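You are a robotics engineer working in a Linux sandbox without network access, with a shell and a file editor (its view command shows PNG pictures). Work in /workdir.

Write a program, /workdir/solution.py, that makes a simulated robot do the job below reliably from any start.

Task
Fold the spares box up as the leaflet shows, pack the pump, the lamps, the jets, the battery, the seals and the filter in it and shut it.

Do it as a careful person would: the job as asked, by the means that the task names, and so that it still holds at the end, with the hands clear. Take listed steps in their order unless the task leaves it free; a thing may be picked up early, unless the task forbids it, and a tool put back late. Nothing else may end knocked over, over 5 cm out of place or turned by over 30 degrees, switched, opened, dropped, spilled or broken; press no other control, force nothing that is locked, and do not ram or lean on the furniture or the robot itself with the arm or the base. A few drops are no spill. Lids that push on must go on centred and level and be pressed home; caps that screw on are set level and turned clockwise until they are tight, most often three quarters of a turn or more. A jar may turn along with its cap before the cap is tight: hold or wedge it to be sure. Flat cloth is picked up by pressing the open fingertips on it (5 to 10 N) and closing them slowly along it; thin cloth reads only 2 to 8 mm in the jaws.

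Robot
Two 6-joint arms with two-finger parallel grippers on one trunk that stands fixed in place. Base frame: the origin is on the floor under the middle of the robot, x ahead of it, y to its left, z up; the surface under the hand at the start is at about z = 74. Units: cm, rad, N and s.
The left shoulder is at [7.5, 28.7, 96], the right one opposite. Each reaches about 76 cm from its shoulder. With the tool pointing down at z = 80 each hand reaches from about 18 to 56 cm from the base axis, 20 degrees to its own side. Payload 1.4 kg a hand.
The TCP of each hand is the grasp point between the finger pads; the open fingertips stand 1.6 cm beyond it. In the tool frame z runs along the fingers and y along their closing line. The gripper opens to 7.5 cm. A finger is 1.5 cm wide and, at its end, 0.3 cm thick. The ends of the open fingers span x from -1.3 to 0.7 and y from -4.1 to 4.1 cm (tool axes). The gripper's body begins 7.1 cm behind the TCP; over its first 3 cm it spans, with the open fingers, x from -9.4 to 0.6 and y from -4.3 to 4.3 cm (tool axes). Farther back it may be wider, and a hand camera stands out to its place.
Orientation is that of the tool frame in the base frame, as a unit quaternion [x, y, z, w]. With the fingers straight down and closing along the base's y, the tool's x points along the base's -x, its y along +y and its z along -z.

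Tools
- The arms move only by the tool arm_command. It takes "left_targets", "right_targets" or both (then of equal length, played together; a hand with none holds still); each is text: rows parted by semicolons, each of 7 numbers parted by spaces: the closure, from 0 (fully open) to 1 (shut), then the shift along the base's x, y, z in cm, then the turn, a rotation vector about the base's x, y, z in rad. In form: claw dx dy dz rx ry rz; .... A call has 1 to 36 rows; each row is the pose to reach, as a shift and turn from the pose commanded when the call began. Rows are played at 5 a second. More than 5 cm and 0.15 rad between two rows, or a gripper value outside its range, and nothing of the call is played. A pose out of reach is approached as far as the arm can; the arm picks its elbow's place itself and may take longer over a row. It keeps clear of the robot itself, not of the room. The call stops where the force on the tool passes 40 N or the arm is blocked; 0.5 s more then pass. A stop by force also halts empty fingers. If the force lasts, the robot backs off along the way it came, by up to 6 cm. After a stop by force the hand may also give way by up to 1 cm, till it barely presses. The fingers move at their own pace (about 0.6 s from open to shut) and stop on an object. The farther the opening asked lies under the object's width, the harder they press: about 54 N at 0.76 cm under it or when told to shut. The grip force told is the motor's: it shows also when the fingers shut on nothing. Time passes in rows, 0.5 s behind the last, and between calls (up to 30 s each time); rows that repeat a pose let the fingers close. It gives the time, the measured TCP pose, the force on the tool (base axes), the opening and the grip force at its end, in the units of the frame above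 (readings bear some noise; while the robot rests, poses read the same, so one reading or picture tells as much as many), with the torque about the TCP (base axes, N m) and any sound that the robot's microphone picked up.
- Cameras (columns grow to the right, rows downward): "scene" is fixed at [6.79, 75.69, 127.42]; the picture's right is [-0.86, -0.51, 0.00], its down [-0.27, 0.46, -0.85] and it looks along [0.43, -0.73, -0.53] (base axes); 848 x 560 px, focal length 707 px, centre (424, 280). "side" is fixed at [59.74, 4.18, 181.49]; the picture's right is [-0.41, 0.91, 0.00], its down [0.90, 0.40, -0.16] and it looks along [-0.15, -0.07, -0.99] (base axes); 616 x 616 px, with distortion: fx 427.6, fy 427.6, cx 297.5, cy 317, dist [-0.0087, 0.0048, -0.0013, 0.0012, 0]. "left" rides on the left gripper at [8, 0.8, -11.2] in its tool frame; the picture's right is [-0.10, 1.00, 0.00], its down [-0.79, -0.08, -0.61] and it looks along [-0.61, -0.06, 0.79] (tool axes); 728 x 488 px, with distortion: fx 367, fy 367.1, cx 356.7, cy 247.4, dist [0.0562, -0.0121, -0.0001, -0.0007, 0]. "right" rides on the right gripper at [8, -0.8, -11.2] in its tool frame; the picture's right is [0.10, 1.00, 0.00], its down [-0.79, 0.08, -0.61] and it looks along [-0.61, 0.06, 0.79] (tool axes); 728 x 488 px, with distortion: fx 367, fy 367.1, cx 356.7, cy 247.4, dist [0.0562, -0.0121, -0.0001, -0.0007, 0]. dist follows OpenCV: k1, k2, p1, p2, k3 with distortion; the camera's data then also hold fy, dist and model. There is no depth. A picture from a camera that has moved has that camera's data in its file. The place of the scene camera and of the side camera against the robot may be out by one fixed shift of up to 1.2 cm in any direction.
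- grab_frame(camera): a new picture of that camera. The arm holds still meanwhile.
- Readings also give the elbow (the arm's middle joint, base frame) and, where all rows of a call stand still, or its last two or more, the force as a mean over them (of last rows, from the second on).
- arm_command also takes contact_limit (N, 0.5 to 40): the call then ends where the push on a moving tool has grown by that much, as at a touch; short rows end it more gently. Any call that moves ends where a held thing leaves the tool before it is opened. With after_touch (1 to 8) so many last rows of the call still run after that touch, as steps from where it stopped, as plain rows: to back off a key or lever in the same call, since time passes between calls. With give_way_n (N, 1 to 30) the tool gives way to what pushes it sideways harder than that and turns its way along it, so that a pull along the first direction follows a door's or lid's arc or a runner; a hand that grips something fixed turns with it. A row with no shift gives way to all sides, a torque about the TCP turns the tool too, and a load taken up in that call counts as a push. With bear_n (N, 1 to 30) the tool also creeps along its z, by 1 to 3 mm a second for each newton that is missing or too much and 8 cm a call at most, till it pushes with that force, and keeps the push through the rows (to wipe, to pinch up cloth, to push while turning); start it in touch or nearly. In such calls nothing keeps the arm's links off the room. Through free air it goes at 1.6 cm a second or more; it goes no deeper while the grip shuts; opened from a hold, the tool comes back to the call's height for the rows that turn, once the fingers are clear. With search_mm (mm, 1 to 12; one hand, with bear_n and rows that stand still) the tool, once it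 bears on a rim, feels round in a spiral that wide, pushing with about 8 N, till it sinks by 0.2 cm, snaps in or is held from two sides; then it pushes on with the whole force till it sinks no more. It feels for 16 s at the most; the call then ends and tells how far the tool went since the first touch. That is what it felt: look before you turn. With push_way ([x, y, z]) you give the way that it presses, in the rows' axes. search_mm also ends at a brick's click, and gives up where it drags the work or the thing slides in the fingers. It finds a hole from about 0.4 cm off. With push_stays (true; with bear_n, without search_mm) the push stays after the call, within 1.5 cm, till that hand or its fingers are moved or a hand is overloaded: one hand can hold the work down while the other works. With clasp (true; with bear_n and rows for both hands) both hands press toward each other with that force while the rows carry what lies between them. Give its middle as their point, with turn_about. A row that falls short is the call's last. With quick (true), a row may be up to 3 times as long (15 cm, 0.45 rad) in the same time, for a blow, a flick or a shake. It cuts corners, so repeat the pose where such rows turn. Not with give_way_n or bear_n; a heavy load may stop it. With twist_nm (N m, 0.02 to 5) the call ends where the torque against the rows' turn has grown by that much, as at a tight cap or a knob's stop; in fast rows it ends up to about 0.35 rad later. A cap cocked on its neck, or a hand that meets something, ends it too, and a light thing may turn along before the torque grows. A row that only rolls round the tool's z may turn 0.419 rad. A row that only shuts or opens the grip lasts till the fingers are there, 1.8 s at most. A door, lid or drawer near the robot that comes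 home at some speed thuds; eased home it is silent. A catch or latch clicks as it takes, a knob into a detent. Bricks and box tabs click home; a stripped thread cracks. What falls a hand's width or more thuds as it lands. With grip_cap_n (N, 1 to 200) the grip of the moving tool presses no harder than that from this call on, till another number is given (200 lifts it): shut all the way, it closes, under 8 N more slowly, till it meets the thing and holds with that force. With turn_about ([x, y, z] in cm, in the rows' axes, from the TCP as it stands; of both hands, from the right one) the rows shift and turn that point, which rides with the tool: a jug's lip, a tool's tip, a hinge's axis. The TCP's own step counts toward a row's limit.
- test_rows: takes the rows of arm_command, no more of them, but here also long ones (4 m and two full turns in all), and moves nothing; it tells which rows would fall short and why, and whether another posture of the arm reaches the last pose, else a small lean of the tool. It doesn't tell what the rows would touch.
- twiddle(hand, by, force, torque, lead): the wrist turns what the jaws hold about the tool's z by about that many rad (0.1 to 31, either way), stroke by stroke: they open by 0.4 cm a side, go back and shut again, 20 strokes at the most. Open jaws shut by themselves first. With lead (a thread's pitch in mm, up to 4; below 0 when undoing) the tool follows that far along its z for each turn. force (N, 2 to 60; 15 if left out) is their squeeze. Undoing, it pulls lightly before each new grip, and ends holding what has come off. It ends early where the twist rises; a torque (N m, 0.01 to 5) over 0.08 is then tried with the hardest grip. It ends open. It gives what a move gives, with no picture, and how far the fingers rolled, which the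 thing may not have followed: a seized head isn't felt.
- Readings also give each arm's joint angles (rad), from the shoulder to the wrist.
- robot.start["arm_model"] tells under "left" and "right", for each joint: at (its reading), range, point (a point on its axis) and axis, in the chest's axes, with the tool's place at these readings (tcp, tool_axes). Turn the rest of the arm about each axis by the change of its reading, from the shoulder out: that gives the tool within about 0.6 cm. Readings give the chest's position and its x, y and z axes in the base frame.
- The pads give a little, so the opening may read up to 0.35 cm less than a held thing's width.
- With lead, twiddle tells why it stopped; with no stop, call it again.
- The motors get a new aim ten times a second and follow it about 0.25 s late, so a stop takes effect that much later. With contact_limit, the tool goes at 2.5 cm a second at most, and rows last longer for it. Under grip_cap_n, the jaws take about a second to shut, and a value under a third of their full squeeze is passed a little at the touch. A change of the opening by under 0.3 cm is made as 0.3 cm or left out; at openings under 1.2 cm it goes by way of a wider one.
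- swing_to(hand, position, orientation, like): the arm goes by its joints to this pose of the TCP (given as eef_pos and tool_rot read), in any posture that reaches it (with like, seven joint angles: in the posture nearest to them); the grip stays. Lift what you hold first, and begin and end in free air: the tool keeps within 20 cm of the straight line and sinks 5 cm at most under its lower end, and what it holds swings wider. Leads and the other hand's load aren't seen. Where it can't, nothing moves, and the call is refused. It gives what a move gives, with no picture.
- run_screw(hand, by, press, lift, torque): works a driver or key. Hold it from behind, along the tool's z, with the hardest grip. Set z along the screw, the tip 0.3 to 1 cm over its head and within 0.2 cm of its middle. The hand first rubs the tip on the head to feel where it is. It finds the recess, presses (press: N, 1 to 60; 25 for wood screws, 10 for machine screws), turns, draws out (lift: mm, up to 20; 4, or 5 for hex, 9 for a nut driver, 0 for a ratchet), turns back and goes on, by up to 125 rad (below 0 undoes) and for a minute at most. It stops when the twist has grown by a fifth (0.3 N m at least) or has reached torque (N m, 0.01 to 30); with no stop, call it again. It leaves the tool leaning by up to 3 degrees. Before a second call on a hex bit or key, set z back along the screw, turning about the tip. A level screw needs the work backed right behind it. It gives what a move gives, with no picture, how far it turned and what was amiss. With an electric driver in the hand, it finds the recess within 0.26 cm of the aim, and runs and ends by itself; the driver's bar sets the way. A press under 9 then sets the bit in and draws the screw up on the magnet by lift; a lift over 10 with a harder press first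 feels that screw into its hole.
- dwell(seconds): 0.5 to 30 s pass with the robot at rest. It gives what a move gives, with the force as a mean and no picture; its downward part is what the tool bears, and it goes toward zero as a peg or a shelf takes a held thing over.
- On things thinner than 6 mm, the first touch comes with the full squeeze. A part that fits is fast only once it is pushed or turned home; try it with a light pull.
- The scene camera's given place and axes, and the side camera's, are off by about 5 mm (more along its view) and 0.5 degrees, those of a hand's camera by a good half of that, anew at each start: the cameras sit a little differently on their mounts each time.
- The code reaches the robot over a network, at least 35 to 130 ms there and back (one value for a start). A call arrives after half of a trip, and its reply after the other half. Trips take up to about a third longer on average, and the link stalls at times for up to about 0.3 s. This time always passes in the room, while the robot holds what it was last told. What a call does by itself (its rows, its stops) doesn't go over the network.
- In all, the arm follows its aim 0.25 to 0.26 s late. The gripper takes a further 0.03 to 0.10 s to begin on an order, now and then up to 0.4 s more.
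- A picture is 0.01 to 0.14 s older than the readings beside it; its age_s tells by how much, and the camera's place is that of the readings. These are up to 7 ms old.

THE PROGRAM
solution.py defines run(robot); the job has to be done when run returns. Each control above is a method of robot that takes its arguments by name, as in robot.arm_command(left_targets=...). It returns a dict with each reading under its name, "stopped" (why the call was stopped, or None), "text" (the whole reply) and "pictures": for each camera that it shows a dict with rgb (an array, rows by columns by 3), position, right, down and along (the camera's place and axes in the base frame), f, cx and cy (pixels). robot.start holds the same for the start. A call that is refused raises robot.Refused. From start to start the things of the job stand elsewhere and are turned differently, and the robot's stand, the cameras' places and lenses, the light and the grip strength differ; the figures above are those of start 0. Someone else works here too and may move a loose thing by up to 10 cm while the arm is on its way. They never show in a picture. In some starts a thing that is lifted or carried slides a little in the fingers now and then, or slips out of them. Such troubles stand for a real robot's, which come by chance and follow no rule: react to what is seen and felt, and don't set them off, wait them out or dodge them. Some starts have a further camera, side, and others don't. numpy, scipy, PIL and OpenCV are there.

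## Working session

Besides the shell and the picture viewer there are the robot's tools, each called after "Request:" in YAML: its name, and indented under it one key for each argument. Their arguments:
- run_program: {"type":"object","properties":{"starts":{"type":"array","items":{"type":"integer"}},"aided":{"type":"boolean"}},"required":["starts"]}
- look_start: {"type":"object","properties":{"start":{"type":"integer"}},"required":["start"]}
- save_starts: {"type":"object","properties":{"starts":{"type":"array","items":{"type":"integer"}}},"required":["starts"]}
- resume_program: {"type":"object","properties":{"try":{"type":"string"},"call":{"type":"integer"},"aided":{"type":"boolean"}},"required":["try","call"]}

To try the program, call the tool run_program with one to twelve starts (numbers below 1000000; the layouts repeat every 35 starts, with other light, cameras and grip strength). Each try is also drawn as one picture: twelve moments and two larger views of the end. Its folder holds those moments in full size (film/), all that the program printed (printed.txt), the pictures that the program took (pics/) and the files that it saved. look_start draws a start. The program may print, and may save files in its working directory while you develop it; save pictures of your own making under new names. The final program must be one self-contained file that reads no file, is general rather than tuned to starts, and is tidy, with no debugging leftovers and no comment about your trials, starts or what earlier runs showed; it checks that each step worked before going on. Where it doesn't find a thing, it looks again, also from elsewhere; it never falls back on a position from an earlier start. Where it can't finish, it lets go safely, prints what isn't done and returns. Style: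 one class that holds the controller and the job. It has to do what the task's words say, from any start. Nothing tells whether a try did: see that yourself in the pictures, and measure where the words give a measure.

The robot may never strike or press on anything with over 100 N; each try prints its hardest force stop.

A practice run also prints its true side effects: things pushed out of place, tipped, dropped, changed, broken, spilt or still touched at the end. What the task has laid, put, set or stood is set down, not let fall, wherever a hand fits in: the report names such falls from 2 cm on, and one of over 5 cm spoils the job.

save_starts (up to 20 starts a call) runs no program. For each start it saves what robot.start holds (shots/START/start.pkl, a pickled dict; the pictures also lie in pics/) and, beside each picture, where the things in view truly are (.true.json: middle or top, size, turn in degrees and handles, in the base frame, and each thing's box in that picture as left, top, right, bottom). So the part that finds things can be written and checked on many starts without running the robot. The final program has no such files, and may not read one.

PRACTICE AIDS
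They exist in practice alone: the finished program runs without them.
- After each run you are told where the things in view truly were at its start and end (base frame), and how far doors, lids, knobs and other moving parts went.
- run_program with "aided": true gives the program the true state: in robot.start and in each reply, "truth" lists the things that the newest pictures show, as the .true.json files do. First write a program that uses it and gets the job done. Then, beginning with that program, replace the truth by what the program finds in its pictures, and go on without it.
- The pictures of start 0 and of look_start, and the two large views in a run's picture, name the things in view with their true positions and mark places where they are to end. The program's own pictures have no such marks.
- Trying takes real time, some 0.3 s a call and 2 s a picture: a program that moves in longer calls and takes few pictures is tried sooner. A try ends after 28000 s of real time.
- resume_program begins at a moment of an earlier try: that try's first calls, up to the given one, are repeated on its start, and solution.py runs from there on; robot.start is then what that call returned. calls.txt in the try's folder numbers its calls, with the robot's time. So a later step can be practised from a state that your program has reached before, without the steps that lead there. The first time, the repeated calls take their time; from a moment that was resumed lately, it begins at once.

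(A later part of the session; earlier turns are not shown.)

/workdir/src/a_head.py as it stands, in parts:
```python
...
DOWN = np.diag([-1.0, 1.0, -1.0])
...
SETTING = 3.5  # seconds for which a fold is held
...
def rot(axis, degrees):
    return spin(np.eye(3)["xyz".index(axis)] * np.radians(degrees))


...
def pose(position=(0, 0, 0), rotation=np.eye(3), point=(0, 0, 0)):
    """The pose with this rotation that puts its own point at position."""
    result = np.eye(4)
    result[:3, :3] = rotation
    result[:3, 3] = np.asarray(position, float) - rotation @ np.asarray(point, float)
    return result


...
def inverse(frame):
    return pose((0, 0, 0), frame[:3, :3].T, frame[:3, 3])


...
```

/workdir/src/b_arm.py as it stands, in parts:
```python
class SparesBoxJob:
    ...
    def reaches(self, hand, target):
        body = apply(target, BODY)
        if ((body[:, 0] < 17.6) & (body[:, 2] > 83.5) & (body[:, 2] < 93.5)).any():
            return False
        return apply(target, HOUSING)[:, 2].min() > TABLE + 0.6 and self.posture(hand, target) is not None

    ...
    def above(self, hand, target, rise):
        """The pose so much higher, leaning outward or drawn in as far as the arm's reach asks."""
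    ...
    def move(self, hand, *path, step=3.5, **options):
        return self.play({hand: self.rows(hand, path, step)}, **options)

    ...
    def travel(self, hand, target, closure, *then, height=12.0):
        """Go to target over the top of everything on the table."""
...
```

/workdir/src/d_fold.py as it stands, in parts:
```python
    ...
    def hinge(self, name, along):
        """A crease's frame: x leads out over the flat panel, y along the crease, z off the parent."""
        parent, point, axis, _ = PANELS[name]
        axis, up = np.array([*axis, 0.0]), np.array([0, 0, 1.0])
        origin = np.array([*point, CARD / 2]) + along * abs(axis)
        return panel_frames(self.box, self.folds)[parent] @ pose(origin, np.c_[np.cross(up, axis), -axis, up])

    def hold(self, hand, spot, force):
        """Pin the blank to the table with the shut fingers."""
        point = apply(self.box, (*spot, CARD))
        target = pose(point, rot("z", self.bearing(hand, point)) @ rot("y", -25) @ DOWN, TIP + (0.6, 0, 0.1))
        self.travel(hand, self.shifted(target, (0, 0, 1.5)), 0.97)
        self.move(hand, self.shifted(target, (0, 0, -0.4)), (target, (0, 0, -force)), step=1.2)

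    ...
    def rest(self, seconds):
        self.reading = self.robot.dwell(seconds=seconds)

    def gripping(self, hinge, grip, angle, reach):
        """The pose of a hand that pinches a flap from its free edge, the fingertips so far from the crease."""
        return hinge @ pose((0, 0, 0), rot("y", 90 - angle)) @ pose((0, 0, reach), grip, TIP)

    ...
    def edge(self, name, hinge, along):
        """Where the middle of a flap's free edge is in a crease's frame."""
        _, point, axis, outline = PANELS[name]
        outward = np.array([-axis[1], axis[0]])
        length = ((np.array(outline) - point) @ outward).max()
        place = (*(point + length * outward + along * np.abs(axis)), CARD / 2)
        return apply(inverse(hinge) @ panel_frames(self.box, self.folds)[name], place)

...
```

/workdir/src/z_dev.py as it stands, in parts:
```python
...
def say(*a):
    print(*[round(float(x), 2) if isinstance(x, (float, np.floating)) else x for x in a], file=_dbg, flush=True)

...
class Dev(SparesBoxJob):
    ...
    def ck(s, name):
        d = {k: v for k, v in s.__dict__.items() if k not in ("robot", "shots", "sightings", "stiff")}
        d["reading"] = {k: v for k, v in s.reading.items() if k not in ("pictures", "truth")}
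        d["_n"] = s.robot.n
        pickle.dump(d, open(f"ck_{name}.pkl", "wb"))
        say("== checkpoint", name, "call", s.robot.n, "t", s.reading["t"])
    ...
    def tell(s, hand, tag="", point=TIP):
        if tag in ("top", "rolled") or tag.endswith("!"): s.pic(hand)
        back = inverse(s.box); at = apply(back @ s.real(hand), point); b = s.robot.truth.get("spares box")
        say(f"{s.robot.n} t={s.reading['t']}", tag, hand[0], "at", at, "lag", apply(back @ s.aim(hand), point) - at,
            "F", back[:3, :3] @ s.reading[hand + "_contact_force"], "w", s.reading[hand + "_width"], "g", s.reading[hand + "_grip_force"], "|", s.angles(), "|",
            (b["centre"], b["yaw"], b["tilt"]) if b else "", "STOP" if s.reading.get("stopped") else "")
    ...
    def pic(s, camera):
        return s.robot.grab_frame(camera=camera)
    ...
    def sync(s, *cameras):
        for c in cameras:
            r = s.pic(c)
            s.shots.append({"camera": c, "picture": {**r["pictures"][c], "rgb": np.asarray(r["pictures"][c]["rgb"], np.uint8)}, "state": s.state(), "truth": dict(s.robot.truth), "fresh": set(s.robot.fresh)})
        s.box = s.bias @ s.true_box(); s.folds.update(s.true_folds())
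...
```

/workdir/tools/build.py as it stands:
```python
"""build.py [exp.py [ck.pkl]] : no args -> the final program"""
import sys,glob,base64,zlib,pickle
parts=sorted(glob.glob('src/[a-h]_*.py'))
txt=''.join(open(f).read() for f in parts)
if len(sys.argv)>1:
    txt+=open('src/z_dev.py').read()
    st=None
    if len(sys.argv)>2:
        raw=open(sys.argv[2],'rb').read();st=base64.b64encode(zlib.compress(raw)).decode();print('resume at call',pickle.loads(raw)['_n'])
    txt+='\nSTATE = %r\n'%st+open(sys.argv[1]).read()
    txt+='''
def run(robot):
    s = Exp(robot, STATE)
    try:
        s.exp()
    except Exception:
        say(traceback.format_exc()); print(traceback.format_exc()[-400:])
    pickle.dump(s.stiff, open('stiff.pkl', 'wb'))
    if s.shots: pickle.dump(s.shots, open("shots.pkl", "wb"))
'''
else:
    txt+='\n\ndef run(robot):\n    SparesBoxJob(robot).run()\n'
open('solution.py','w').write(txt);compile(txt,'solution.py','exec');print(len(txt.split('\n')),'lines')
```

View /workdir/tmp/m.png

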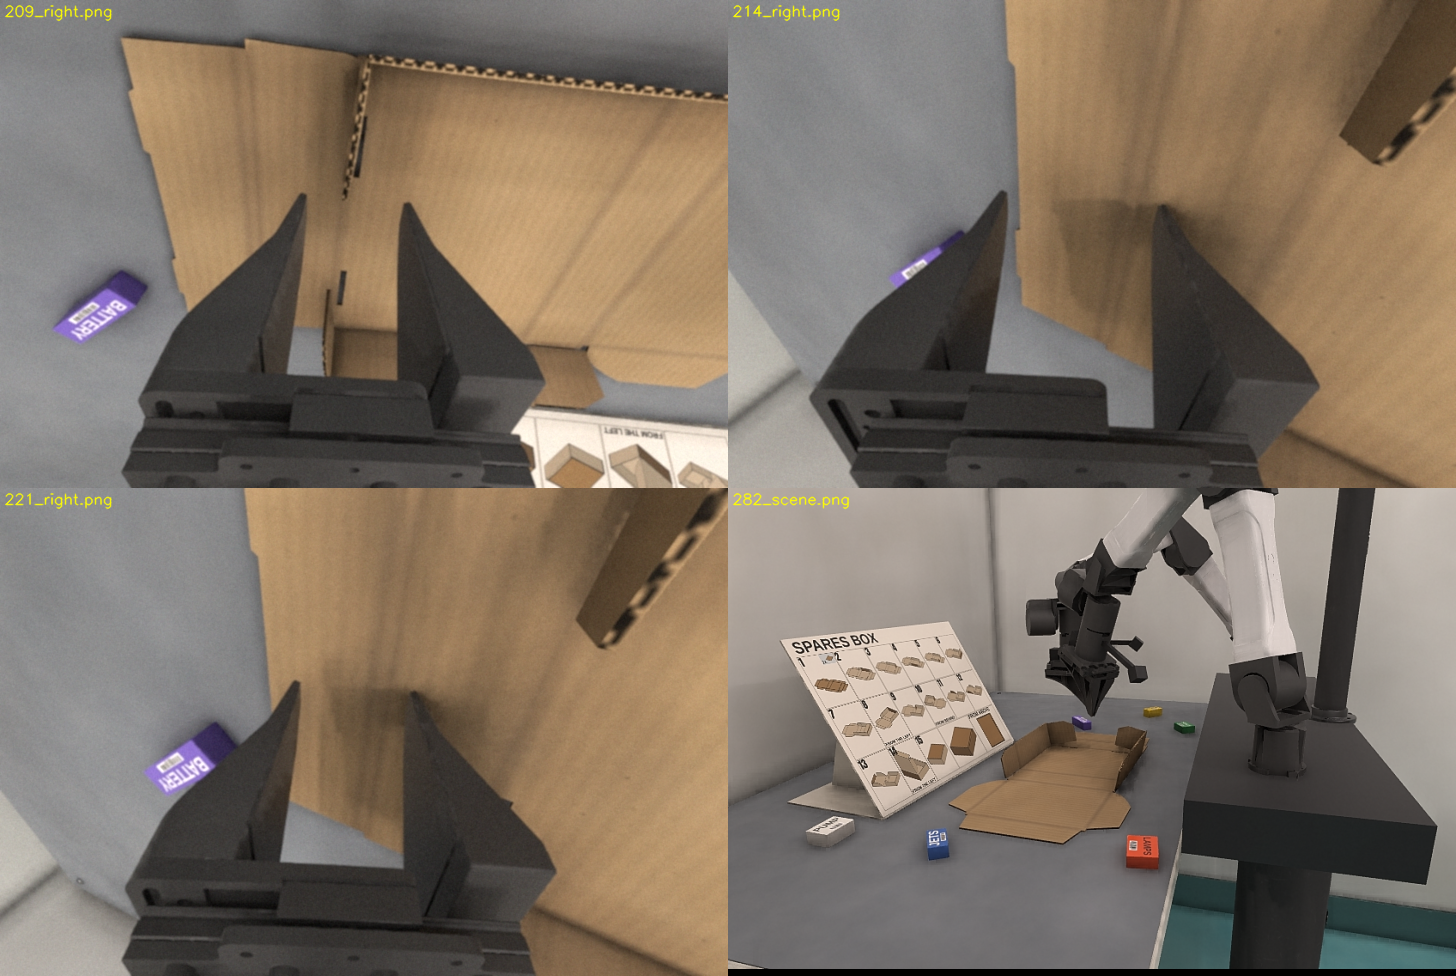

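```bash
cd /workdir && for f in exp/x4.py exp/x5.py exp/x6.py; do echo "#### $f"; cat $f; done; for r in 016 017 018 019 020 021; do echo "#### $r"; cut -c1-170 runs/${r}_start10/dbg.txt | head -24; done
```

```text
#### exp/x4.py
class Exp(Dev):
    def pry(s,h,c,u,L,R0,angles,P=20,N=8,Tf=lambda a:1):
        B=s.box;u=np.array([*u,0.]);c=np.array([*c,0.3]);ax=np.cross(u,(0,0,1))
        sg=np.sign(R0[:,1]@u)
        inner=c+u*(L+0.5-7.5)
        def W(a,P,T,w):
            R=spin(ax*np.radians(a-2.3))@R0
            T_=B@pose(inner,R,(0.3,-sg*w/2,1.55))
            d=T_[:3,:3]@(0,-sg*w/2,0)
            return T_,np.r_[0,0,T-P,np.cross(d,(0,0,-P))+np.cross(-d,(0,0,T))]
        pt=lambda w:(0.3,sg*w/2,1.55)
        s.move(h,0,s.shifted(W(0,0,0,7.5)[0],(0,0,7)),s.shifted(W(0,0,0,7.5)[0],(0,0,2)));s.tell(h,'',pt(7.5))
        s.move(h,s.shifted(W(0,0,0,7.5)[0],(0,0,-.6)),W(0,P/2,-4,7.5),step=0.7);s.tell(h,'touch',pt(7.5))
        s.move(h,0.6,W(0,P,-2,7.2),step=0.7,grip_cap_n=N);s.pic(h);s.tell(h,'press',pt(s.reading[h+'_width']))
        for a in angles:
            w=s.reading[h+'_width']
            if w<4: raise Unfinished('slipped')
            s.move(h,W(a,P,Tf(a),w),step=1,grip_cap_n=min(26,N+0.8*a));s.tell(h,'up%d'%a,pt(w))
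        s.pic(h)
        s.move(h,0,W(a,0,0,w));s.tell(h,'open',pt(7.5))
        s.move(h,s.shifted(s.aim(h),(0,0,6)));s.pic(h);s.tell(h,'off',pt(7.5))
    def exp(s):
        h='right';B=s.box
        for t in (0,4,8,12):
            if s.reaches(h,B@pose((12,-5,7),rot('z',90)@rot('y',-t)@DOWN,TIP)): break
        say('tilt',t)
        s.pry(h,(10.15,-5),(1,0),5.3,rot('z',90)@rot('y',-t)@DOWN,range(4,29,4),P=27,N=13,Tf=lambda a:min(5,1+a/4))
        s.move(h,B@pose((12,-14,9),rot('z',90)@rot('y',-20)@DOWN,TIP))
        RL=rot('z',-70)@rot('y',-30)@DOWN
        s.move('left',1,B@pose((-2,8,12),RL,TIP),B@pose((0,6,2),RL,TIP))
        s.move('left',B@pose((0,6,0.2),RL,TIP),(B@pose((0,6,0.5),RL,TIP),(0,0,-15)),step=1);s.tell('left','press')
        RR=rot('y',10)@rot('z',90)@rot('y',-20)@DOWN;Y=-5
        pt=(0.5,-3.75,1.5)
        P=lambda *p:B@pose(p,RR,pt)
        s.move(h,P(16.2,Y,4),P(16.2,Y,0),step=1.5);s.tell(h,'down',pt)
        def arc(a,r=4.0): t=np.radians(a);return P(10.15+r*np.cos(t)+0.15*np.sin(t),Y,0.15+r*np.sin(t)-0.15*np.cos(t))
        s.move(h,P(14.5,Y,0),step=.7);s.tell(h,'in',pt)
        s.move(h,P(13.5,Y,0.2),step=.7);s.tell(h,'in',pt)
        s.ck('under')
        for a in (15,30,45,60):
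            s.move(h,arc(a,3.3),step=1);s.tell(h,'a%d'%a,pt)
        for top in (75,90,110,130,150):
            s.move(h,*[arc(a) for a in range(60,top+1,5)],step=1);s.tell(h,'top%d'%top,pt);s.pic(h)
            s.move(h,*[arc(a) for a in range(top,29,-10)],step=1.5);s.tell(h,'back',pt)
        s.reading=s.robot.dwell(seconds=10);s.tell(h)
#### exp/x5.py
class Exp(Dev):
    def pry(s,h,c,u,L,R0,groups,P=22,N=8,Tf=lambda a:min(5,1+a/4),T0=-4,pos=None,step=1):
        say('---',c,groups,P,N,pos)
        B=s.box;u=np.array([*u,0.]);c=np.array([*c,0.3]);ax=np.cross(u,(0,0,1))
        sg=np.sign(R0[:,1]@u)
        inner=c+u*(L+0.5-7.5)
        def W(a,P,T,w):
            R=spin(ax*np.radians(a-2.3))@R0
            T_=B@pose(inner,R,(0.0,-sg*w/2,1.55))
            d=T_[:3,:3]@(0,-sg*w/2,0)
            return T_,np.r_[0,0,T-P,np.cross(d,(0,0,-P))+np.cross(-d,(0,0,T))]
        pt=lambda w:(0.0,sg*w/2,1.55)
        s.move(h,0,s.shifted(W(0,0,0,7.5)[0],(0,0,2)))
        s.move(h,s.shifted(W(0,0,0,7.5)[0],(0,0,-.6)),W(0,P+T0,T0,7.5),step=1)
        s.move(h,0.6,W(0,P+T0,T0,7.0),step=0.7,grip_cap_n=N);s.tell(h,'press',pt(s.reading[h+'_width']))
        if pos:
            s.move(h,1-(s.reading[h+'_width']-pos)/7.5,grip_cap_n=200);s.tell(h,'pos',pt(s.reading[h+'_width']))
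        for g in groups:
            w=s.reading[h+'_width']
            if w<4.5: break
            s.move(h,*[W(a,P,Tf(a),w) for a in g],step=step);a=g[-1];s.tell(h,'up%d'%a,pt(w))
        s.move(h,0,W(a,0,0,w),s.shifted(W(a,0,0,w)[0],(0,0,2)));s.pic(h);s.tell(h,'open',pt(7.5))
        f=[t['now'] for k,t in s.robot.truth.items() if k.endswith('right side')][0]
        if f>1:
            T=B@pose((14,-3,0),R0,TIP);s.move(h,1,s.shifted(T,(0,0,4)),s.shifted(T,(0,0,-1)),s.shifted(T,(0,0,4)),0);s.tell(h,'flat')
    def exp(s):
        h='right';A=(h,(10.15,-5),(1,0),5.3)
        s.move(h,s.box@pose((12,-5,7),rot('z',90)@DOWN,TIP));s.pic(h)
        s.pry(*A,rot('z',90)@DOWN,[[0,24]],N=14,step=3)
        s.pry(*A,rot('z',90)@DOWN,[[0,4],[8],[12],[16],[20],[24]],N=12,pos=0.3)
        s.pry(*A,rot('z',90)@rot('y',-10)@DOWN,[[0,4],[8],[12],[16],[20],[24]],N=14)
        s.pry(*A,rot('z',90)@rot('y',4)@DOWN,[[0,4],[8],[12],[16],[20],[24]],N=14)
#### exp/x6.py
class Exp(Dev):
    def pry(s,h,c,u,L,R0,groups,P=22,N=8,Tf=lambda a:min(5,1+a/4),T0=-4,pos=None,step=1):
        say('---',c,groups,P,N,pos)
        B=s.box;u=np.array([*u,0.]);c=np.array([*c,0.3]);ax=np.cross(u,(0,0,1))
        sg=np.sign(R0[:,1]@u)
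        inner=c+u*(L+0.5-7.5)
        def W(a,P,T,w):
            R=spin(ax*np.radians(a-2.3))@R0
            T_=B@pose(inner,R,(0.0,-sg*w/2,1.55))
            d=T_[:3,:3]@(0,-sg*w/2,0)
            return T_,np.r_[0,0,T-P,np.cross(d,(0,0,-P))+np.cross(-d,(0,0,T))]
        pt=lambda w:(0.0,sg*w/2,1.55)
        s.move(h,0,s.shifted(W(0,0,0,7.5)[0],(0,0,2)))
        s.move(h,s.shifted(W(0,0,0,7.5)[0],(0,0,-.6)),W(0,P+T0,T0,7.5),step=1)
        s.move(h,0.6,W(0,P+T0,T0,7.0),step=0.7,grip_cap_n=N);s.tell(h,'press',pt(s.reading[h+'_width']))
        if pos:
            s.move(h,1-(s.reading[h+'_width']-pos)/7.5,grip_cap_n=200);s.tell(h,'pos',pt(s.reading[h+'_width']))
        for g in groups:
            w=s.reading[h+'_width']
            if w<4.5: break
            s.move(h,*[W(a,P,Tf(a),w) for a in g],step=step);a=g[-1];s.tell(h,'up%d'%a,pt(w))
        s.move(h,0,W(a,0,0,w),s.shifted(W(a,0,0,w)[0],(0,0,2)));s.pic(h);s.tell(h,'open',pt(7.5))
        return [t['now'] for k,t in s.robot.truth.items() if k.endswith('right side')][0]
    def exp(s):
        h='right';A=(h,(10.15,-5),(1,0),5.3);B=s.box
        s.move(h,s.box@pose((12,-5,7),rot('z',90)@DOWN,TIP));s.pic(h)
        for k in range(4):
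            if s.pry(*A,rot('z',90)@DOWN,[[0,16],[24],[34]],N=12,pos=0.3,step=3)>8: break
        s.move(h,B@pose((12,-14,9),rot('z',90)@rot('y',-20)@DOWN,TIP))
        RL=rot('z',-70)@rot('y',-30)@DOWN
        s.move('left',1,B@pose((-2,8,12),RL,TIP),B@pose((0,6,2),RL,TIP))
        s.move('left',B@pose((0,6,0.2),RL,TIP),(B@pose((0,6,0.5),RL,TIP),(0,0,-15)),step=1);s.tell('left','press')
        s.ck('pried')
        RR=rot('y',10)@rot('z',90)@rot('y',-20)@DOWN;Y=-5
        pt=(0.5,-3.75,1.5)
        P=lambda *p:B@pose(p,RR,pt)
        s.move(h,P(16.2,Y,4),P(16.2,Y,0),step=1.5);s.tell(h,'down',pt)
        def arc(a,r=4.0): t=np.radians(a);return P(10.15+r*np.cos(t)+0.15*np.sin(t),Y,0.15+r*np.sin(t)-0.15*np.cos(t))
        s.move(h,P(14.5,Y,0),step=.7);s.tell(h,'in',pt)
        s.move(h,P(13.5,Y,0.2),step=.7);s.tell(h,'in',pt)
        for a in (15,30,45,60):
            s.move(h,arc(a,3.3),step=1);s.tell(h,'a%d'%a,pt)
        for top in (75,90,110,130,150):
            s.move(h,*[arc(a) for a in range(60,top+1,5)],step=1);s.pic(h);s.tell(h,'top%d'%top,pt)
            s.move(h,*[arc(a) for a in range(top,29,-10)],step=1.5);s.pic(h);s.tell(h,'back',pt)
        s.reading=s.robot.dwell(seconds=10);s.pic(h);s.tell(h)
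#### 016
32 t=46.3  r at [16.1  -2.    1.93] aim-at [-0.21  0.    0.07] F [-1.88 -2.21  1.3 ] M [-0.03  0.01  0.03] w 7.49 g 0.0 rot [0.2 0.2 0. ] |  | ([34.9, 1.3, 74.1], -9.0, 0
33 t=48.6 touch r at [15.55 -2.64  0.02] aim-at [ 0.15  0.47 -0.12] F [-2.   0.5 15.4] M [-0.05 -0.14 -0.06] w 7.49 g 0.0 rot [-1.9 -0.7  0.5] |  | ([34.9, 1.3, 74.1], -9
34 t=50.0 press r at [15.67 -2.67 -0.08] aim-at [-1.14 -0.49 -0.51] F [ 0.84  1.14 24.8 ] M [-0.12  0.91  0.02] w 6.73 g 16.7 rot [ 0.4 -3.1  0.4] |  | ([34.9, 1.3, 74.1]
36 t=51.4 up0 r at [15.59 -2.58  0.18] aim-at [-1.01  0.04 -0.42] F [ 1.66  1.67 21.5 ] M [-0.08  0.73  0.01] w 6.11 g 11.7 rot [-0.6 -2.7  0.2] | S+=2 | ([34.9, 1.3, 74.
37 t=52.3 up3 r at [15.52 -2.55  0.61] aim-at [-1.53  0.05 -0.52] F [ 1.58  0.24 20.3 ] M [-0.1   0.64  0.15] w 5.46 g 8.9 rot [-0.  -3.3 -0.1] | S+=6 | ([34.9, 1.3, 74.1
38 t=54.1 less r at [16.24 -2.36  1.33] aim-at [-1.38  0.36 -0.61] F [2.8  1.55 2.  ] M [-0.08  0.12  0.01] w 5.33 g 2.2 rot [-0.4 -2.6 -0.3] | S+=9 | ([34.9, 1.3, 74.1],
39 t=54.9 open r at [15.65 -2.25  1.28] aim-at [-0.78  0.25 -0.57] F [1.54 0.54 0.6 ] M [-0.07  0.01  0.06] w 7.49 g 0.1 rot [ 0.2 -1.  -0.2] |  | ([34.8, 1.3, 74.1], -9.
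42 t=55.9 off r at [15.17 -2.57  6.41] aim-at [-0.3   0.57  0.31] F [-2.27 -1.67  0.4 ] M [ 0.01 -0.06  0.02] w 7.49 g 0.0 rot [-0.7 -0.1 -0.1] |  | ([34.8, 1.3, 74.1], -
44 t=66.5  r at [15.13 -2.48  6.5 ] aim-at [-0.26  0.48  0.22] F [0.86 0.34 0.7 ] M [-0.02 -0.02  0.  ] w 7.49 g 0.1 rot [-0.6 -0.2  0. ] |  | ([34.8, 1.3, 74.1], -9.0, 0
#### 017
32 t=45.7  r at [ 12.68 -14.07   2.22] aim-at [-0.28 -0.14 -0.22] F [ 0.08 -0.49  1.4 ] M [-0.03  0.02  0.02] w 7.49 g 0.0 rot [ 0.4 -0.1  0.2] |  | ([34.9, 1.3, 74.1], -
33 t=47.8 touch r at [ 11.59 -15.12   0.06] aim-at [ 0.69  0.82 -0.08] F [ 0.33 -0.15 13.4 ] M [0.51 0.05 0.05] w 7.49 g 0.0 rot [-1.6  1.3  0. ] |  | ([34.9, 1.3, 74.2],
35 t=49.2 press r at [ 11.54 -13.53  -0.17] aim-at [-0.47 -0.67 -0.02] F [-1.26  1.63 23.3 ] M [ 0.6   0.09 -0.02] w 5.82 g 8.0 rot [ 1.4 -1.  -0.2] |  | ([34.9, 1.3, 74.
36 t=50.5 up0 r at [ 11.55 -13.42  -0.03] aim-at [ 0.19  0.4  -0.03] F [-0.46 -0.98 18.4 ] M [ 0.6   0.08 -0.04] w 5.82 g 7.3 rot [-0.   1.   0.1] | F+=1 | ([34.9, 1.3, 7
37 t=51.2 up4 r at [ 11.53 -13.37   0.35] aim-at [0.3  0.38 0.03] F [-0.96 -1.67 19.1 ] M [ 0.58  0.06 -0.11] w 5.8 g 6.3 rot [ 0.   0.7 -0.1] | F+=5 | ([34.9, 1.3, 74.2]
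38 t=52.1 up8 r at [ 11.54 -13.29   0.84] aim-at [ 0.38  0.4  -0.02] F [-2.59 -2.22 19.  ] M [0.61 0.   0.06] w 5.8 g 6.1 rot [-0.2  0.8 -0.1] | F+=9 | ([34.9, 1.3, 74.2]
39 t=52.9 up12 r at [ 11.57 -13.18   1.25] aim-at [0.45 0.41 0.  ] F [-1.03 -1.17 23.2 ] M [ 0.63  0.11 -0.13] w 5.8 g 5.4 rot [-0.5  1.5 -0.3] | F+=13 | ([34.9, 1.3, 74.
40 t=53.6 up16 r at [ 11.64 -13.07   1.68] aim-at [ 0.47  0.46 -0.01] F [ 0.78  0.22 20.  ] M [ 0.57  0.07 -0.29] w 5.77 g 5.4 rot [-0.2  1.8 -0.2] | F+=16 | ([34.9, 1.3,
41 t=55.1 up20 r at [ 11.65 -12.98   2.16] aim-at [ 0.56  0.59 -0.1 ] F [-0.42 -1.18 17.2 ] M [0.47 0.11 0.01] w 5.41 g 12.6 rot [-0.7  1.6 -0.5] | F+=21 | ([34.9, 1.3, 7
42 t=56.1 up24 r at [ 11.6  -12.59   2.48] aim-at [ 0.69  0.75 -0.17] F [-1.96 -3.04 20.8 ] M [ 0.5  -0.05 -0.15] w 5.41 g 12.8 rot [-0.8  1.9 -0.6] | F+=25 | ([34.9, 1.3
43 t=57.2 up28 r at [ 11.63 -12.35   2.88] aim-at [ 0.72  0.72 -0.23] F [-1.64 -2.48 20.2 ] M [ 0.43 -0.   -0.17] w 5.38 g 12.6 rot [-1.3  2.1 -0.7] | F+=29 | ([34.9, 1.3
Traceback (most recent call last):
  File "solution.py", line 741, in run
    s.exp()
    ~~~~~^^
  File "solution.py", line 734, in exp
    s.pry('right',(12.4,-7.83),(0,-1),5.89,rot('y',-8)@DOWN,range(0,45,4))
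    ~~~~~^^^^^^^^^^^^^^^^^^^^^^^^^^^^^^^^^^^^^^^^^^^^^^^^^^^^^^^^^^^^^^^^^
  File "solution.py", line 729, in pry
    s.move(h,W(a,P,Tf(a),w),step=1);s.tell(h,'up%d'%a,pt(w))
    ~~~~~~^^^^^^^^^^^^^^^^^^^^^^^^^
  File "solution.py", line 365, in move
    return self.play({hand: self.rows(hand, path, step)}, **options)
                            ~~~~~~~~~^^^^^^^^^^^^^^^^^^
#### 018
32 t=45.7  r at [ 12.68 -14.07   2.22] aim-at [-0.28 -0.14 -0.22] F [ 0.08 -0.49  1.4 ] M [-0.03  0.02  0.02] w 7.49 g 0.0 rot [ 0.4 -0.1  0.2] |  | ([34.9, 1.3, 74.1], -
33 t=48.2 touch r at [ 12.4  -14.2   -0.03] aim-at [-0.13 -0.1   0.01] F [ 1.63  1.87 12.2 ] M [0.   0.06 0.04] w 7.49 g 0.0 rot [-0.5 -0.8  0.1] |  | ([34.9, 1.3, 74.2],
35 t=49.6 press r at [ 12.37 -13.66  -0.19] aim-at [-1.3  -0.81 -0.01] F [-0.53  1.44 22.  ] M [ 0.42  0.06 -0.04] w 6.37 g 11.9 rot [ 1.2 -3.1 -0.4] |  | ([34.9, 1.3, 74
36 t=50.9 up0 r at [ 12.38 -13.5   -0.04] aim-at [-0.65 -0.08 -0.04] F [-0.41 -1.28 18.5 ] M [ 0.62 -0.03  0.15] w 6.37 g 11.2 rot [ 0.2 -1.4 -0.1] |  | ([34.9, 1.3, 74.2
37 t=52.2 up14 r at [ 12.35 -13.19   1.4 ] aim-at [-0.29 -0.08  0.18] F [-1.   -1.37 17.8 ] M [ 0.56  0.02 -0.08] w 6.32 g 7.7 rot [ 1.  -0.7  0.1] | F+=14 | ([34.9, 1.3,
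38 t=54.2 up28 r at [ 12.45 -12.62   3.02] aim-at [-0.11  0.16  0.03] F [ 0.94  0.45 18.4 ] M [ 0.41  0.03 -0.09] w 5.43 g 13.2 rot [-0.3 -0.2  0.1] | F+=28 | ([34.9, 1.4
40 t=55.9 open r at [ 12.5  -13.84   4.19] aim-at [-0.1   0.9  -0.89] F [2.36 0.47 0.9 ] M [ 0.01  0.   -0.03] w 7.49 g 0.1 rot [-2.4  0.4  0.7] | F+=7 | ([34.9, 1.4, 74.
Traceback (most recent call last):
  File "solution.py", line 741, in run
    s.exp()
    ~~~~~^^
  File "solution.py", line 734, in exp
    s.pry('right',(12.4,-7.83),(0,-1),5.89,rot('y',-8)@DOWN,range(0,29,14))
    ~~~~~^^^^^^^^^^^^^^^^^^^^^^^^^^^^^^^^^^^^^^^^^^^^^^^^^^^^^^^^^^^^^^^^^^
  File "solution.py", line 732, in pry
    s.move(h,s.shifted(s.aim(h),(0,0,6)));s.pic(h);s.tell(h,'off',pt(7.5))
    ~~~~~~^^^^^^^^^^^^^^^^^^^^^^^^^^^^^^^
  File "solution.py", line 365, in move
    return self.play({hand: self.rows(hand, path, step)}, **options)
                            ~~~~~~~~~^^^^^^^^^^^^^^^^^^
  File "solution.py", line 333, in rows
    raise Unfinished(f"the {hand} hand can't reach {np.round(target[:3, 3])}")
<run_path>.Unfinished: the right hand can't reach [ 46. -10.  83.]

#### 019
32 t=45.2  r at [  3.33 -19.49   2.06] aim-at [-0.33 -0.15 -0.06] F [ 0.39 -0.55  1.4 ] M [-0.05  0.01  0.03] w 7.49 g 0.0 rot [-0.  -0.5  0.3] |  | ([34.9, 1.3, 74.1], -
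33 t=48.0 touch r at [  3.17 -19.95  -0.18] aim-at [-0.27  0.23  0.18] F [-0.46  1.04 13.6 ] M [ 0.31  0.03 -0.04] w 7.49 g 0.0 rot [-0.6 -0.6 -0.1] |  | ([34.9, 1.3, 74.
35 t=49.4 press r at [  3.14 -19.52  -0.24] aim-at [-1.5  -0.78  0.28] F [-1.26  0.31 25.7 ] M [ 0.78  0.05 -0.07] w 6.89 g 8.3 rot [ 1.4 -3.3 -0.6] |  | ([34.9, 1.2, 74.
36 t=50.6 up0 r at [  3.14 -19.44  -0.13] aim-at [-0.95 -0.27  0.16] F [ 0.03 -0.2  21.  ] M [ 0.78  0.05 -0.03] w 6.89 g 8.0 rot [ 0.4 -2.1 -0.3] | top=1 | ([34.9, 1.2, 
37 t=51.6 up2 r at [  3.18 -19.4    0.03] aim-at [-0.81 -0.19  0.25] F [-0.68 -0.81 23.5 ] M [ 0.89  0.04 -0.1 ] w 6.89 g 7.1 rot [ 0.7 -1.9 -0.2] | in=1 top=2 | ([34.9, 
38 t=53.1 up4 r at [  3.15 -19.57   0.35] aim-at [-0.64  0.09  0.18] F [ 0.29  0.75 18.6 ] M [ 0.63  0.05 -0.08] w 6.63 g 9.3 rot [-0.2 -1.6 -0.2] | in=3 top=3 | ([34.9, 
39 t=53.9 up6 r at [  3.15 -19.33   0.61] aim-at [-0.51  0.22  0.14] F [-0.82 -1.24 19.8 ] M [ 0.71  0.02 -0.06] w 6.63 g 8.5 rot [-0.5 -1.1 -0.2] | in=4 top=4 | ([34.9, 
40 t=54.6 up8 r at [  3.2  -19.29   0.87] aim-at [-0.47  0.28  0.11] F [-0.82  0.08 19.4 ] M [ 0.73  0.03 -0.01] w 6.6 g 8.2 rot [-0.7 -1.1 -0.1] | in=5 top=6 | ([34.9, 1
41 t=55.4 up10 r at [  3.16 -19.26   1.1 ] aim-at [-0.35  0.37  0.11] F [-0.41  0.04 17.7 ] M [ 0.67  0.   -0.05] w 6.58 g 7.8 rot [-0.8 -0.9 -0.1] | in=6 top=7 | ([34.9,
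42 t=56.9 up12 r at [  3.21 -19.48   1.48] aim-at [-0.35  0.69 -0.05] F [ 1.06  0.97 16.2 ] M [ 0.57  0.09 -0.06] w 5.69 g 5.8 rot [-2.1 -1.3 -0.1] | in=8 top=7 | ([34.9,
43 t=57.7 up14 r at [  3.19 -18.97   1.56] aim-at [-0.27  1.15 -0.09] F [-0.64 -3.03 18.4 ] M [ 0.59  0.03 -0.13] w 5.64 g 14.8 rot [-2.6 -0.6 -0.2] | in=11 top=7 | ([34.
44 t=58.4 up16 r at [  3.23 -18.92   1.77] aim-at [-0.28  1.23 -0.13] F [ 0.37 -0.45 16.  ] M [ 0.5   0.01 -0.1 ] w 5.64 g 14.2 rot [-2.4 -0.9 -0.1] | in=12 top=8 | ([34.
45 t=59.2 up18 r at [  3.17 -18.86   1.97] aim-at [-0.21  1.24 -0.13] F [-0.29 -2.07 16.9 ] M [ 0.51 -0.03 -0.18] w 5.62 g 13.6 rot [-2.7 -0.8 -0.1] | in=13 top=9 | ([34.
46 t=60.0 up20 r at [  3.19 -18.73   2.18] aim-at [-0.21  1.2  -0.17] F [-1.57 -0.95 16.5 ] M [ 0.54 -0.01 -0.2 ] w 5.62 g 13.5 rot [-2.7 -0.8  0. ] | in=14 top=10 | ([34
47 t=60.8 up22 r at [  3.21 -18.6    2.41] aim-at [-0.22  1.15 -0.21] F [-0.47 -2.2  15.  ] M [ 0.48  0.01 -0.1 ] w 5.62 g 12.9 rot [-2.6 -1.2  0.1] | in=15 top=11 | ([34
48 t=61.5 up24 r at [  3.19 -18.53   2.56] aim-at [-0.18  1.16 -0.19] F [-0.9  -2.06 16.7 ] M [ 0.44 -0.06 -0.24] w 5.59 g 12.9 rot [-2.5 -0.7  0. ] | in=17 top=11 | ([34
49 t=62.3 up26 r at [  3.23 -18.35   2.77] aim-at [-0.22  1.1  -0.22] F [-1.25 -1.1  15.2 ] M [ 0.48 -0.02 -0.13] w 5.59 g 11.5 rot [-2.7 -1.   0.1] | in=19 top=11 | ([34
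50 t=63.1 up28 r at [  3.19 -18.22   2.91] aim-at [-0.17  1.06 -0.2 ] F [-1.22 -3.22 15.  ] M [ 0.4  -0.04 -0.15] w 5.56 g 10.2 rot [-2.4 -0.8  0. ] | in=21 top=11 | ([34
52 t=64.9 open r at [  2.87 -19.16   4.08] aim-at [ 0.13  1.11 -0.94] F [ 1.03 -0.14  2.6 ] M [-0.04 -0.01  0.  ] w 7.46 g 0.1 rot [-2.9  0.8  0.7] | in=4 top=1 | ([35.0,
54 t=65.9 off r at [  3.45 -18.52   8.93] aim-at [-0.45  0.47  0.21] F [-0.36  0.35  0.1 ] M [-0.01 -0.02  0.01] w 7.46 g 0.1 rot [-1.  -0.4  0.6] | in=4 top=1 | ([35.0, 
55 t=67.9  r at [ -2.9  -19.58   2.28] aim-at [-0.1  -0.07 -0.28] F [-0.64  0.2   1.  ] M [-0.02  0.01 -0.07] w 7.46 g 0.1 rot [ 0.  -0.3  0.1] | in=4 top=1 | ([35.0, 2.0
56 t=70.7 touch r at [ -2.55 -19.68   0.02] aim-at [-0.46  0.01 -0.02] F [-1.56  2.9  14.1 ] M [-0.12 -0.05 -0.09] w 7.46 g 0.0 rot [-0.8 -1.1 -0.4] | in=4 top=1 | ([35.0
58 t=72.1 press r at [ -2.54 -18.8   -0.07] aim-at [-0.7  -0.43  0.12] F [-0.59  1.22 25.1 ] M [ 0.27 -0.19  0.  ] w 6.16 g 8.3 rot [ 0.  -2.  -0.6] | in=4 top=1 | ([35.0
59 t=73.1 up0 r at [ -2.67 -18.51  -0.08] aim-at [-0.51 -0.07  0.15] F [-0.31 -1.26 24.  ] M [ 0.83 -0.14  0.03] w 5.88 g 8.0 rot [-0.3 -1.6 -0.2] | in=4 top=1 | ([35.0, 
#### 020
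tilt 0
32 t=46.1  r at [16.33 -5.03  2.29] aim-at [-0.38  0.03 -0.29] F [-0.37 -0.87  1.4 ] M [-0.04  0.    0.01] w 7.49 g 0.0 rot [ 0.1 -0.4 -0.3] |  | ([34.9, 1.3, 74.1], -9.0
33 t=48.8 touch r at [16.01 -4.98  0.02] aim-at [-0.11 -0.06 -0.04] F [-0.79  1.19 13.3 ] M [ 0.02 -0.16 -0.07] w 7.49 g 0.0 rot [ 0.2 -0.2 -0. ] |  | ([34.9, 1.3, 74.1],
35 t=50.2 press r at [15.53 -5.12 -0.04] aim-at [-0.42 -0.11 -0.01] F [-0.24  1.58 25.  ] M [-0.1   0.87 -0.11] w 6.63 g 7.6 rot [ 0.3 -1.  -0.2] |  | ([34.9, 1.3, 74.1],
36 t=51.1 up0 r at [15.39 -5.    0.09] aim-at [-0.39 -0.07 -0.08] F [ 0.71  1.32 21.6 ] M [-0.06  0.76 -0.1 ] w 6.63 g 7.2 rot [-0.1 -1.2 -0.1] | S+=1 | ([34.9, 1.3, 74.1
37 t=52.0 up4 r at [15.43 -4.98  0.52] aim-at [-0.48 -0.15 -0.07] F [ 1.1   1.38 20.4 ] M [-0.09  0.78 -0.04] w 6.37 g 8.3 rot [ 0.5 -0.8 -0. ] | S+=5 | ([34.9, 1.3, 74.1
38 t=53.0 up8 r at [15.18 -4.99  0.97] aim-at [-0.55 -0.17 -0.11] F [ 0.23 -0.17 19.7 ] M [-0.07  0.76 -0.03] w 6.37 g 7.2 rot [ 0.6 -1.1 -0.1] | S+=11 | ([34.9, 1.3, 74.
39 t=54.0 up12 r at [14.69 -4.99  1.32] aim-at [-0.17 -0.23 -0.05] F [-0.68  1.11 19.8 ] M [-0.02  0.55 -0.01] w 5.07 g 0.0 rot [ 0.4 -1.1 -0.2] |  | ([34.8, 1.4, 74.1], 
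40 t=55.0 up16 r at [13.15 -5.    1.29] aim-at [-0.06 -0.31  0.06] F [-0.05  1.   18.5 ] M [ 0.01  0.31 -0.02] w 3.46 g 0.1 rot [ 0.6 -0.6  0.1] |  | ([34.8, 1.4, 74.1], 
42 t=56.8 open r at [15.21 -4.77  3.32] aim-at [-1.54 -0.23 -1.35] F [1.88 0.29 1.2 ] M [-0.02 -0.    0.01] w 7.46 g 0.1 rot [ 0.3 -3.9 -0.2] |  | ([34.7, 1.4, 74.1], -9.
44 t=57.8 off r at [13.98 -5.46  7.56] aim-at [-0.31  0.46  0.41] F [ 0.81  0.63 -1.4 ] M [ 0.   -0.01  0.03] w 7.49 g 0.0 rot [-0.8 -0.3  0.2] |  | ([34.7, 1.4, 74.1], -
   ! 45 left hand out of reach, approached as far as the arm can: row 13 (row 13: the arm would meet the other arm; short by 2.4 cm and 0.0 rad)
46 t=63.0 press l at [-5.89 10.23  7.22] aim-at [ 7.62 -4.11 -6.81] F [ 1.32 -0.71 -1.  ] M [ 0.   -0.02 -0.04] w 0.0 g 45.6 rot [ 3.9  6.9 -0.1] |  | ([34.7, 1.4, 74.1],
47 t=65.6 down r at [16.34 -4.93  0.37] aim-at [-0.14 -0.07 -0.37] F [-0.61  0.01  1.2 ] M [-0.01  0.04  0.  ] w 7.49 g 0.0 rot [ 0.1 -0.4 -0.1] |  | ([34.7, 1.4, 74.1], 
48 t=66.8 in r at [15.49 -4.81  0.34] aim-at [-0.99 -0.19 -0.34] F [1.85 1.1  0.6 ] M [-0.03 -0.1   0.01] w 7.49 g 0.5 rot [ 0.9 -1.9 -0.1] |  | ([34.7, 1.4, 74.1], -9.0,
49 t=67.8 in r at [14.13 -5.07  0.3 ] aim-at [-0.63  0.07 -0.1 ] F [ 1.07  0.27 -0.1 ] M [0. 0. 0.] w 7.49 g 0.2 rot [ 0.3 -1.3 -0.1] |  | ([33.9, 1.7, 74.2], -10.0, 0) 
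== checkpoint under call 49 t 67.8
50 t=68.5 a15 r at [13.8  -5.21  0.62] aim-at [-0.42  0.21  0.24] F [ 1.04 -0.85 -0.7 ] M [-0.    0.01 -0.02] w 7.49 g 0.2 rot [-0.1 -0.8 -0.1] |  | ([33.6, 1.7, 74.2], -
51 t=69.3 a30 r at [13.16 -4.97  1.4 ] aim-at [-0.08 -0.03  0.27] F [ 2.37  1.68 -1.4 ] M [-0.02 -0.01  0.01] w 7.49 g 0.1 rot [-0.3 -0.4  0. ] |  | ([33.6, 1.7, 74.2], -
52 t=70.1 a45 r at [12.75 -4.99  2.14] aim-at [-0.17 -0.01  0.24] F [ 2.4   1.48 -0.1 ] M [-0.03 -0.04  0.01] w 7.49 g 0.1 rot [-0.3 -0.4  0. ] |  | ([33.6, 1.7, 74.2], -
53 t=70.8 a60 r at [11.81 -5.2   2.77] aim-at [0.12 0.2  0.17] F [ 1.22  0.59 -0.6 ] M [-0.04  0.    0.02] w 7.49 g 0.0 rot [-0.5 -0.  -0.1] |  | ([33.6, 1.7, 74.2], -11.
54 t=72.2 top75 r at [11.45 -5.37  3.58] aim-at [-0.12  0.37  0.39] F [ 1.06  0.97 -0.1 ] M [0.02 0.   0.  ] w 7.49 g 0.0 rot [-0.6  0.1 -0.2] |  | ([33.6, 1.7, 74.2], -1
56 t=73.9 back r at [13.64 -5.02  2.61] aim-at [-0.12  0.02 -0.29] F [-0.71 -0.01  0.  ] M [0.02 0.03 0.  ] w 7.49 g 0.1 rot [-0.2 -0.6 -0.3] |  | ([33.6, 1.7, 74.2], -11
57 t=76.0 top90 r at [10.34 -5.4   3.85] aim-at [-0.04  0.4   0.3 ] F [ 1.62  0.66 -0.8 ] M [-0.05  0.01  0.03] w 7.49 g 0.1 rot [-0.5  0.1 -0.1] |  | ([33.6, 1.7, 74.2],
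#### 021
tilt 0
32 t=46.1  r at [16.33 -5.03  2.29] aim-at [-0.38  0.03 -0.29] F [-0.37 -0.87  1.4 ] M [-0.04  0.    0.01] w 7.49 g 0.0 rot [ 0.1 -0.4 -0.3] |  | ([34.9, 1.3, 74.1], -9.0
33 t=49.0 touch r at [16.06 -5.11 -0.08] aim-at [-0.2   0.04  0.05] F [-1.73  0.04 15.7 ] M [ 0.05 -0.05 -0.08] w 7.49 g 0.0 rot [ 0.1 -0.3 -0.3] |  | ([34.9, 1.3, 74.1],
35 t=50.7 press r at [15.27 -5.18 -0.29] aim-at [-0.49 -0.4   0.13] F [ 0.25  1.66 28.9 ] M [-0.09  1.02 -0.09] w 6.68 g 12.9 rot [ 0.6 -1.4  0. ] |  | ([34.9, 1.3, 74.1]
36 t=52.0 up4 r at [15.36 -5.04  0.44] aim-at [-0.66 -0.37 -0.09] F [-1.25  0.21 23.4 ] M [-0.03  0.89 -0.04] w 6.66 g 11.7 rot [ 1.  -1.5 -0.1] | S+=6 | ([34.9, 1.3, 74.
37 t=53.0 up8 r at [15.21 -5.04  0.84] aim-at [-0.66 -0.49 -0.09] F [ 0.64  1.11 23.8 ] M [-0.1   0.95 -0.09] w 6.63 g 15.6 rot [ 1.2 -1.2 -0.2] | S+=10 | ([34.9, 1.3, 74
38 t=55.0 up12 r at [14.73 -5.15  1.17] aim-at [-0.28 -0.4  -0.02] F [-3.71 -2.19 21.9 ] M [0.06 0.48 0.04] w 4.68 g 0.0 rot [ 0.7 -1.5 -0.2] |  | ([34.9, 1.3, 74.1], -9.
39 t=56.1 up16 r at [12.85 -5.    1.14] aim-at [-0.44 -0.65 -0.03] F [-0.81  0.68 21.5 ] M [-0.01  0.36 -0.04] w 3.07 g 0.0 rot [ 1.4 -1.3 -0. ] |  | ([34.9, 1.3, 74.1], 
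Traceback (most recent call last):
  File "solution.py", line 761, in run
    s.exp()
    ~~~~~^^
  File "solution.py", line 738, in exp
    s.pry(h,(10.15,-5),(1,0),5.3,rot('z',90)@rot('y',-t)@DOWN,range(4,29,4),P=27,N=13,Tf=lambda a:min(5,1+a/4))
    ~~~~~^^^^^^^^^^^^^^^^^^^^^^^^^^^^^^^^^^^^^^^^^^^^^^^^^^^^^^^^^^^^^^^^^^^^^^^^^^^^^^^^^^^^^^^^^^^^^^^^^^^^^^
  File "solution.py", line 728, in pry
    if w<4: raise Unfinished('slipped')
            ^^^^^^^^^^^^^^^^^^^^^^^^^^^
<run_path>.Unfinished: slipped
```

```bash
cd /workdir
cat > exp/x12.py <<'E'
class Exp(Dev):
    def tilt(s, hand, side, grip, top):
        upright = s.gripping(s.hinge(side, -4), grip, 90, 2.3)
        crease = s.hinge("front", 0)
        arc = [crease @ pose((0,0,0), rot("y", a)) @ inverse(crease) @ upright for a in np.linspace(0, top, 5)]
        say([s.reaches(hand, a) for a in arc])
        s.travel(hand, s.above(hand, upright, 4.5), 0.3, upright)
        s.move(hand, 1, grip_cap_n=200); s.tell(hand, 'pinch')
        s.move(hand, *[(a, (0, 0, -2)) for a in arc[1:]], step=2)
        s.rest(SETTING); s.tell(hand, 'top'); s.pic('scene')
        s.move(hand, *arc[-2::-1], step=2)
        s.move(hand, 0.3, upright, upright, s.above(hand, upright, 5.5))
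    def exp(s):
        h='right';s.sync(h)
        s.move('left',pose((28,44,96),DOWN))
        s.tilt(h,('side',1),rot('z',90)@DOWN,36);s.sync(h);s.tell(h,'free');s.sync('scene');s.tell(h,'free')
        say(s.edge('inner',s.hinge('front',0),0))
        s.hold('left',(-3,5),18);s.tell('left','held')
        s.ck('fheld')
E
python3 tools/build.py exp/x12.py runs/032_start10/ck_ear2.pkl
```

```text
resume at call 171
993 lines
```

Request:
resume_program:
  try: "runs/032_start10"
  call: 171
  aided: true

```text
start 10: the program ran to its end; ended at 360 s after 2 calls; force stops 0; side effects: none; picture: runs/034_start10/film.png
truly, at the start (base frame, cm): spares box middle [34.9, 1.3, 74.1], turned -9.0 degrees; pump middle [64.8, 42.1, 75.0], turned -92.0 degrees; spares box inside top [34.9, 1.5, 74.3], turned -9.0 degrees; lamps middle [21.8, 36.0, 74.8], turned 100.0 degrees; jets middle [48.6, 41.2, 74.9], turned -56.0 degrees; battery middle [47.7, -23.5, 75.0], turned -49.0 degrees; seals middle [22.6, -26.4, 74.8], turned 124.0 degrees; filter middle [32.2, -39.1, 75.0], turned -131.0 degrees; spares box left back ear middle [23.9, 13.9, 74.1], turned to 0.0 degrees (shut 90.0, open 0.0); spares box back wall middle [36.5, 12.0, 74.1], turned to -0.0 degrees (shut 90.0, open 0.0); spares box left lid wing middle [26.5, 24.3, 74.1], turned to 0.0 degrees (shut 90.0, open 0.0); spares box lid middle [38.1, 22.2, 74.1], turned to 0.0 degrees (shut 90.0, open 0.0); spares box left side middle [22.2, 3.3, 74.1], turned to 0.0 degrees (shut 90.0, open 0.0); spares box lid flap middle [39.6, 32.0, 74.1], turned to 0.0 degrees (shut 90.0, open 0.0); spares box right back ear middle [49.2, 10.0, 74.1], turned to 0.0 degrees (shut 90.0, open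 0.0); spares box right lid wing middle [49.7, 20.8, 74.1], turned to 0.0 degrees (shut 90.0, open 0.0)
truly, at the end (base frame, cm): spares box middle [39.7, 2.0, 74.2], turned -2.0 degrees; pump middle [64.8, 42.1, 75.0], turned -92.0 degrees; spares box inside top [39.7, 2.2, 74.3], turned -2.0 degrees; lamps middle [21.8, 36.0, 74.8], turned 100.0 degrees; jets middle [48.6, 41.2, 74.9], turned -56.0 degrees; battery middle [47.7, -23.5, 75.0], turned -49.0 degrees; seals middle [22.6, -26.4, 74.8], turned 124.0 degrees; filter middle [32.2, -39.1, 75.0], turned -131.0 degrees; spares box left front ear middle [31.7, -5.7, 77.3], turned to 86.8 degrees (shut 90.0, open 0.0); spares box left side middle [29.1, 2.4, 76.8], turned to 79.2 degrees (shut 90.0, open 0.0); spares box front wall middle [39.3, -8.8, 74.2], turned to 0.7 degrees (shut 90.0, open 0.0); spares box wall top middle [39.2, -11.8, 74.2], turned to -0.0 degrees (shut 90.0, open 0.0); spares box inner wall middle [39.1, -14.7, 74.3], turned to 0.0 degrees (shut 90.0, open 0.0); spares box right front ear middle [47.2, -6.4, 77.3], turned to 83.7 degrees (shut 90.0, open 0.0); spares box right side middle [50.4, 1.6, 76.8], turned to 78.2 degrees (shut 90.0, open 0.0); spares box left back ear middle [29.5, 13.2, 76.8], turned to -0.3 degrees (shut 90.0, open 0.0)
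truly, parts that move: spares box left back ear turns from 90 (shut) to 0 (open) degrees: 0 at the start, -0.3 to 0 on the way, -0.3 at the end; spares box back wall turns from 90 (shut) to 0 (open) degrees: -0 at the start, -0 to -0 on the way, -0 at the end; spares box left lid wing turns from 90 (shut) to 0 (open) degrees: 0 at the start, 0 to 0 on the way, 0 at the end; spares box lid turns from 90 (shut) to 0 (open) degrees: 0 at the start, 0 to 0 on the way, 0 at the end; spares box left side turns from 90 (shut) to 0 (open) degrees: 0 at the start, 0 to 79.2 on the way, 79.2 at the end; spares box lid flap turns from 90 (shut) to 0 (open) degrees: 0 at the start, 0 to 0 on the way, 0 at the end; spares box right back ear turns from 90 (shut) to 0 (open) degrees: 0 at the start, 0 to 0 on the way, 0 at the end; spares box right lid wing turns from 90 (shut) to 0 (open) degrees: 0 at the start, 0 to 0 on the way, 0 at the end
rn self.play({hand: self.rows(hand, path, step)}, **options)
                            ~~~~~~~~~^^^^^^^^^^^^^^^^^^
  File "solution.py", line 363, in rows
    way = self.way(hand, here, joints, target, step, change)
  File "solution.py", line 386, in way
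    raise Unfinished(f"the {hand} hand can't reach {np.round(target[:3, 3])}")
<run_path>.Unfinished: the right hand can't reach [50. -2. 78.]
```

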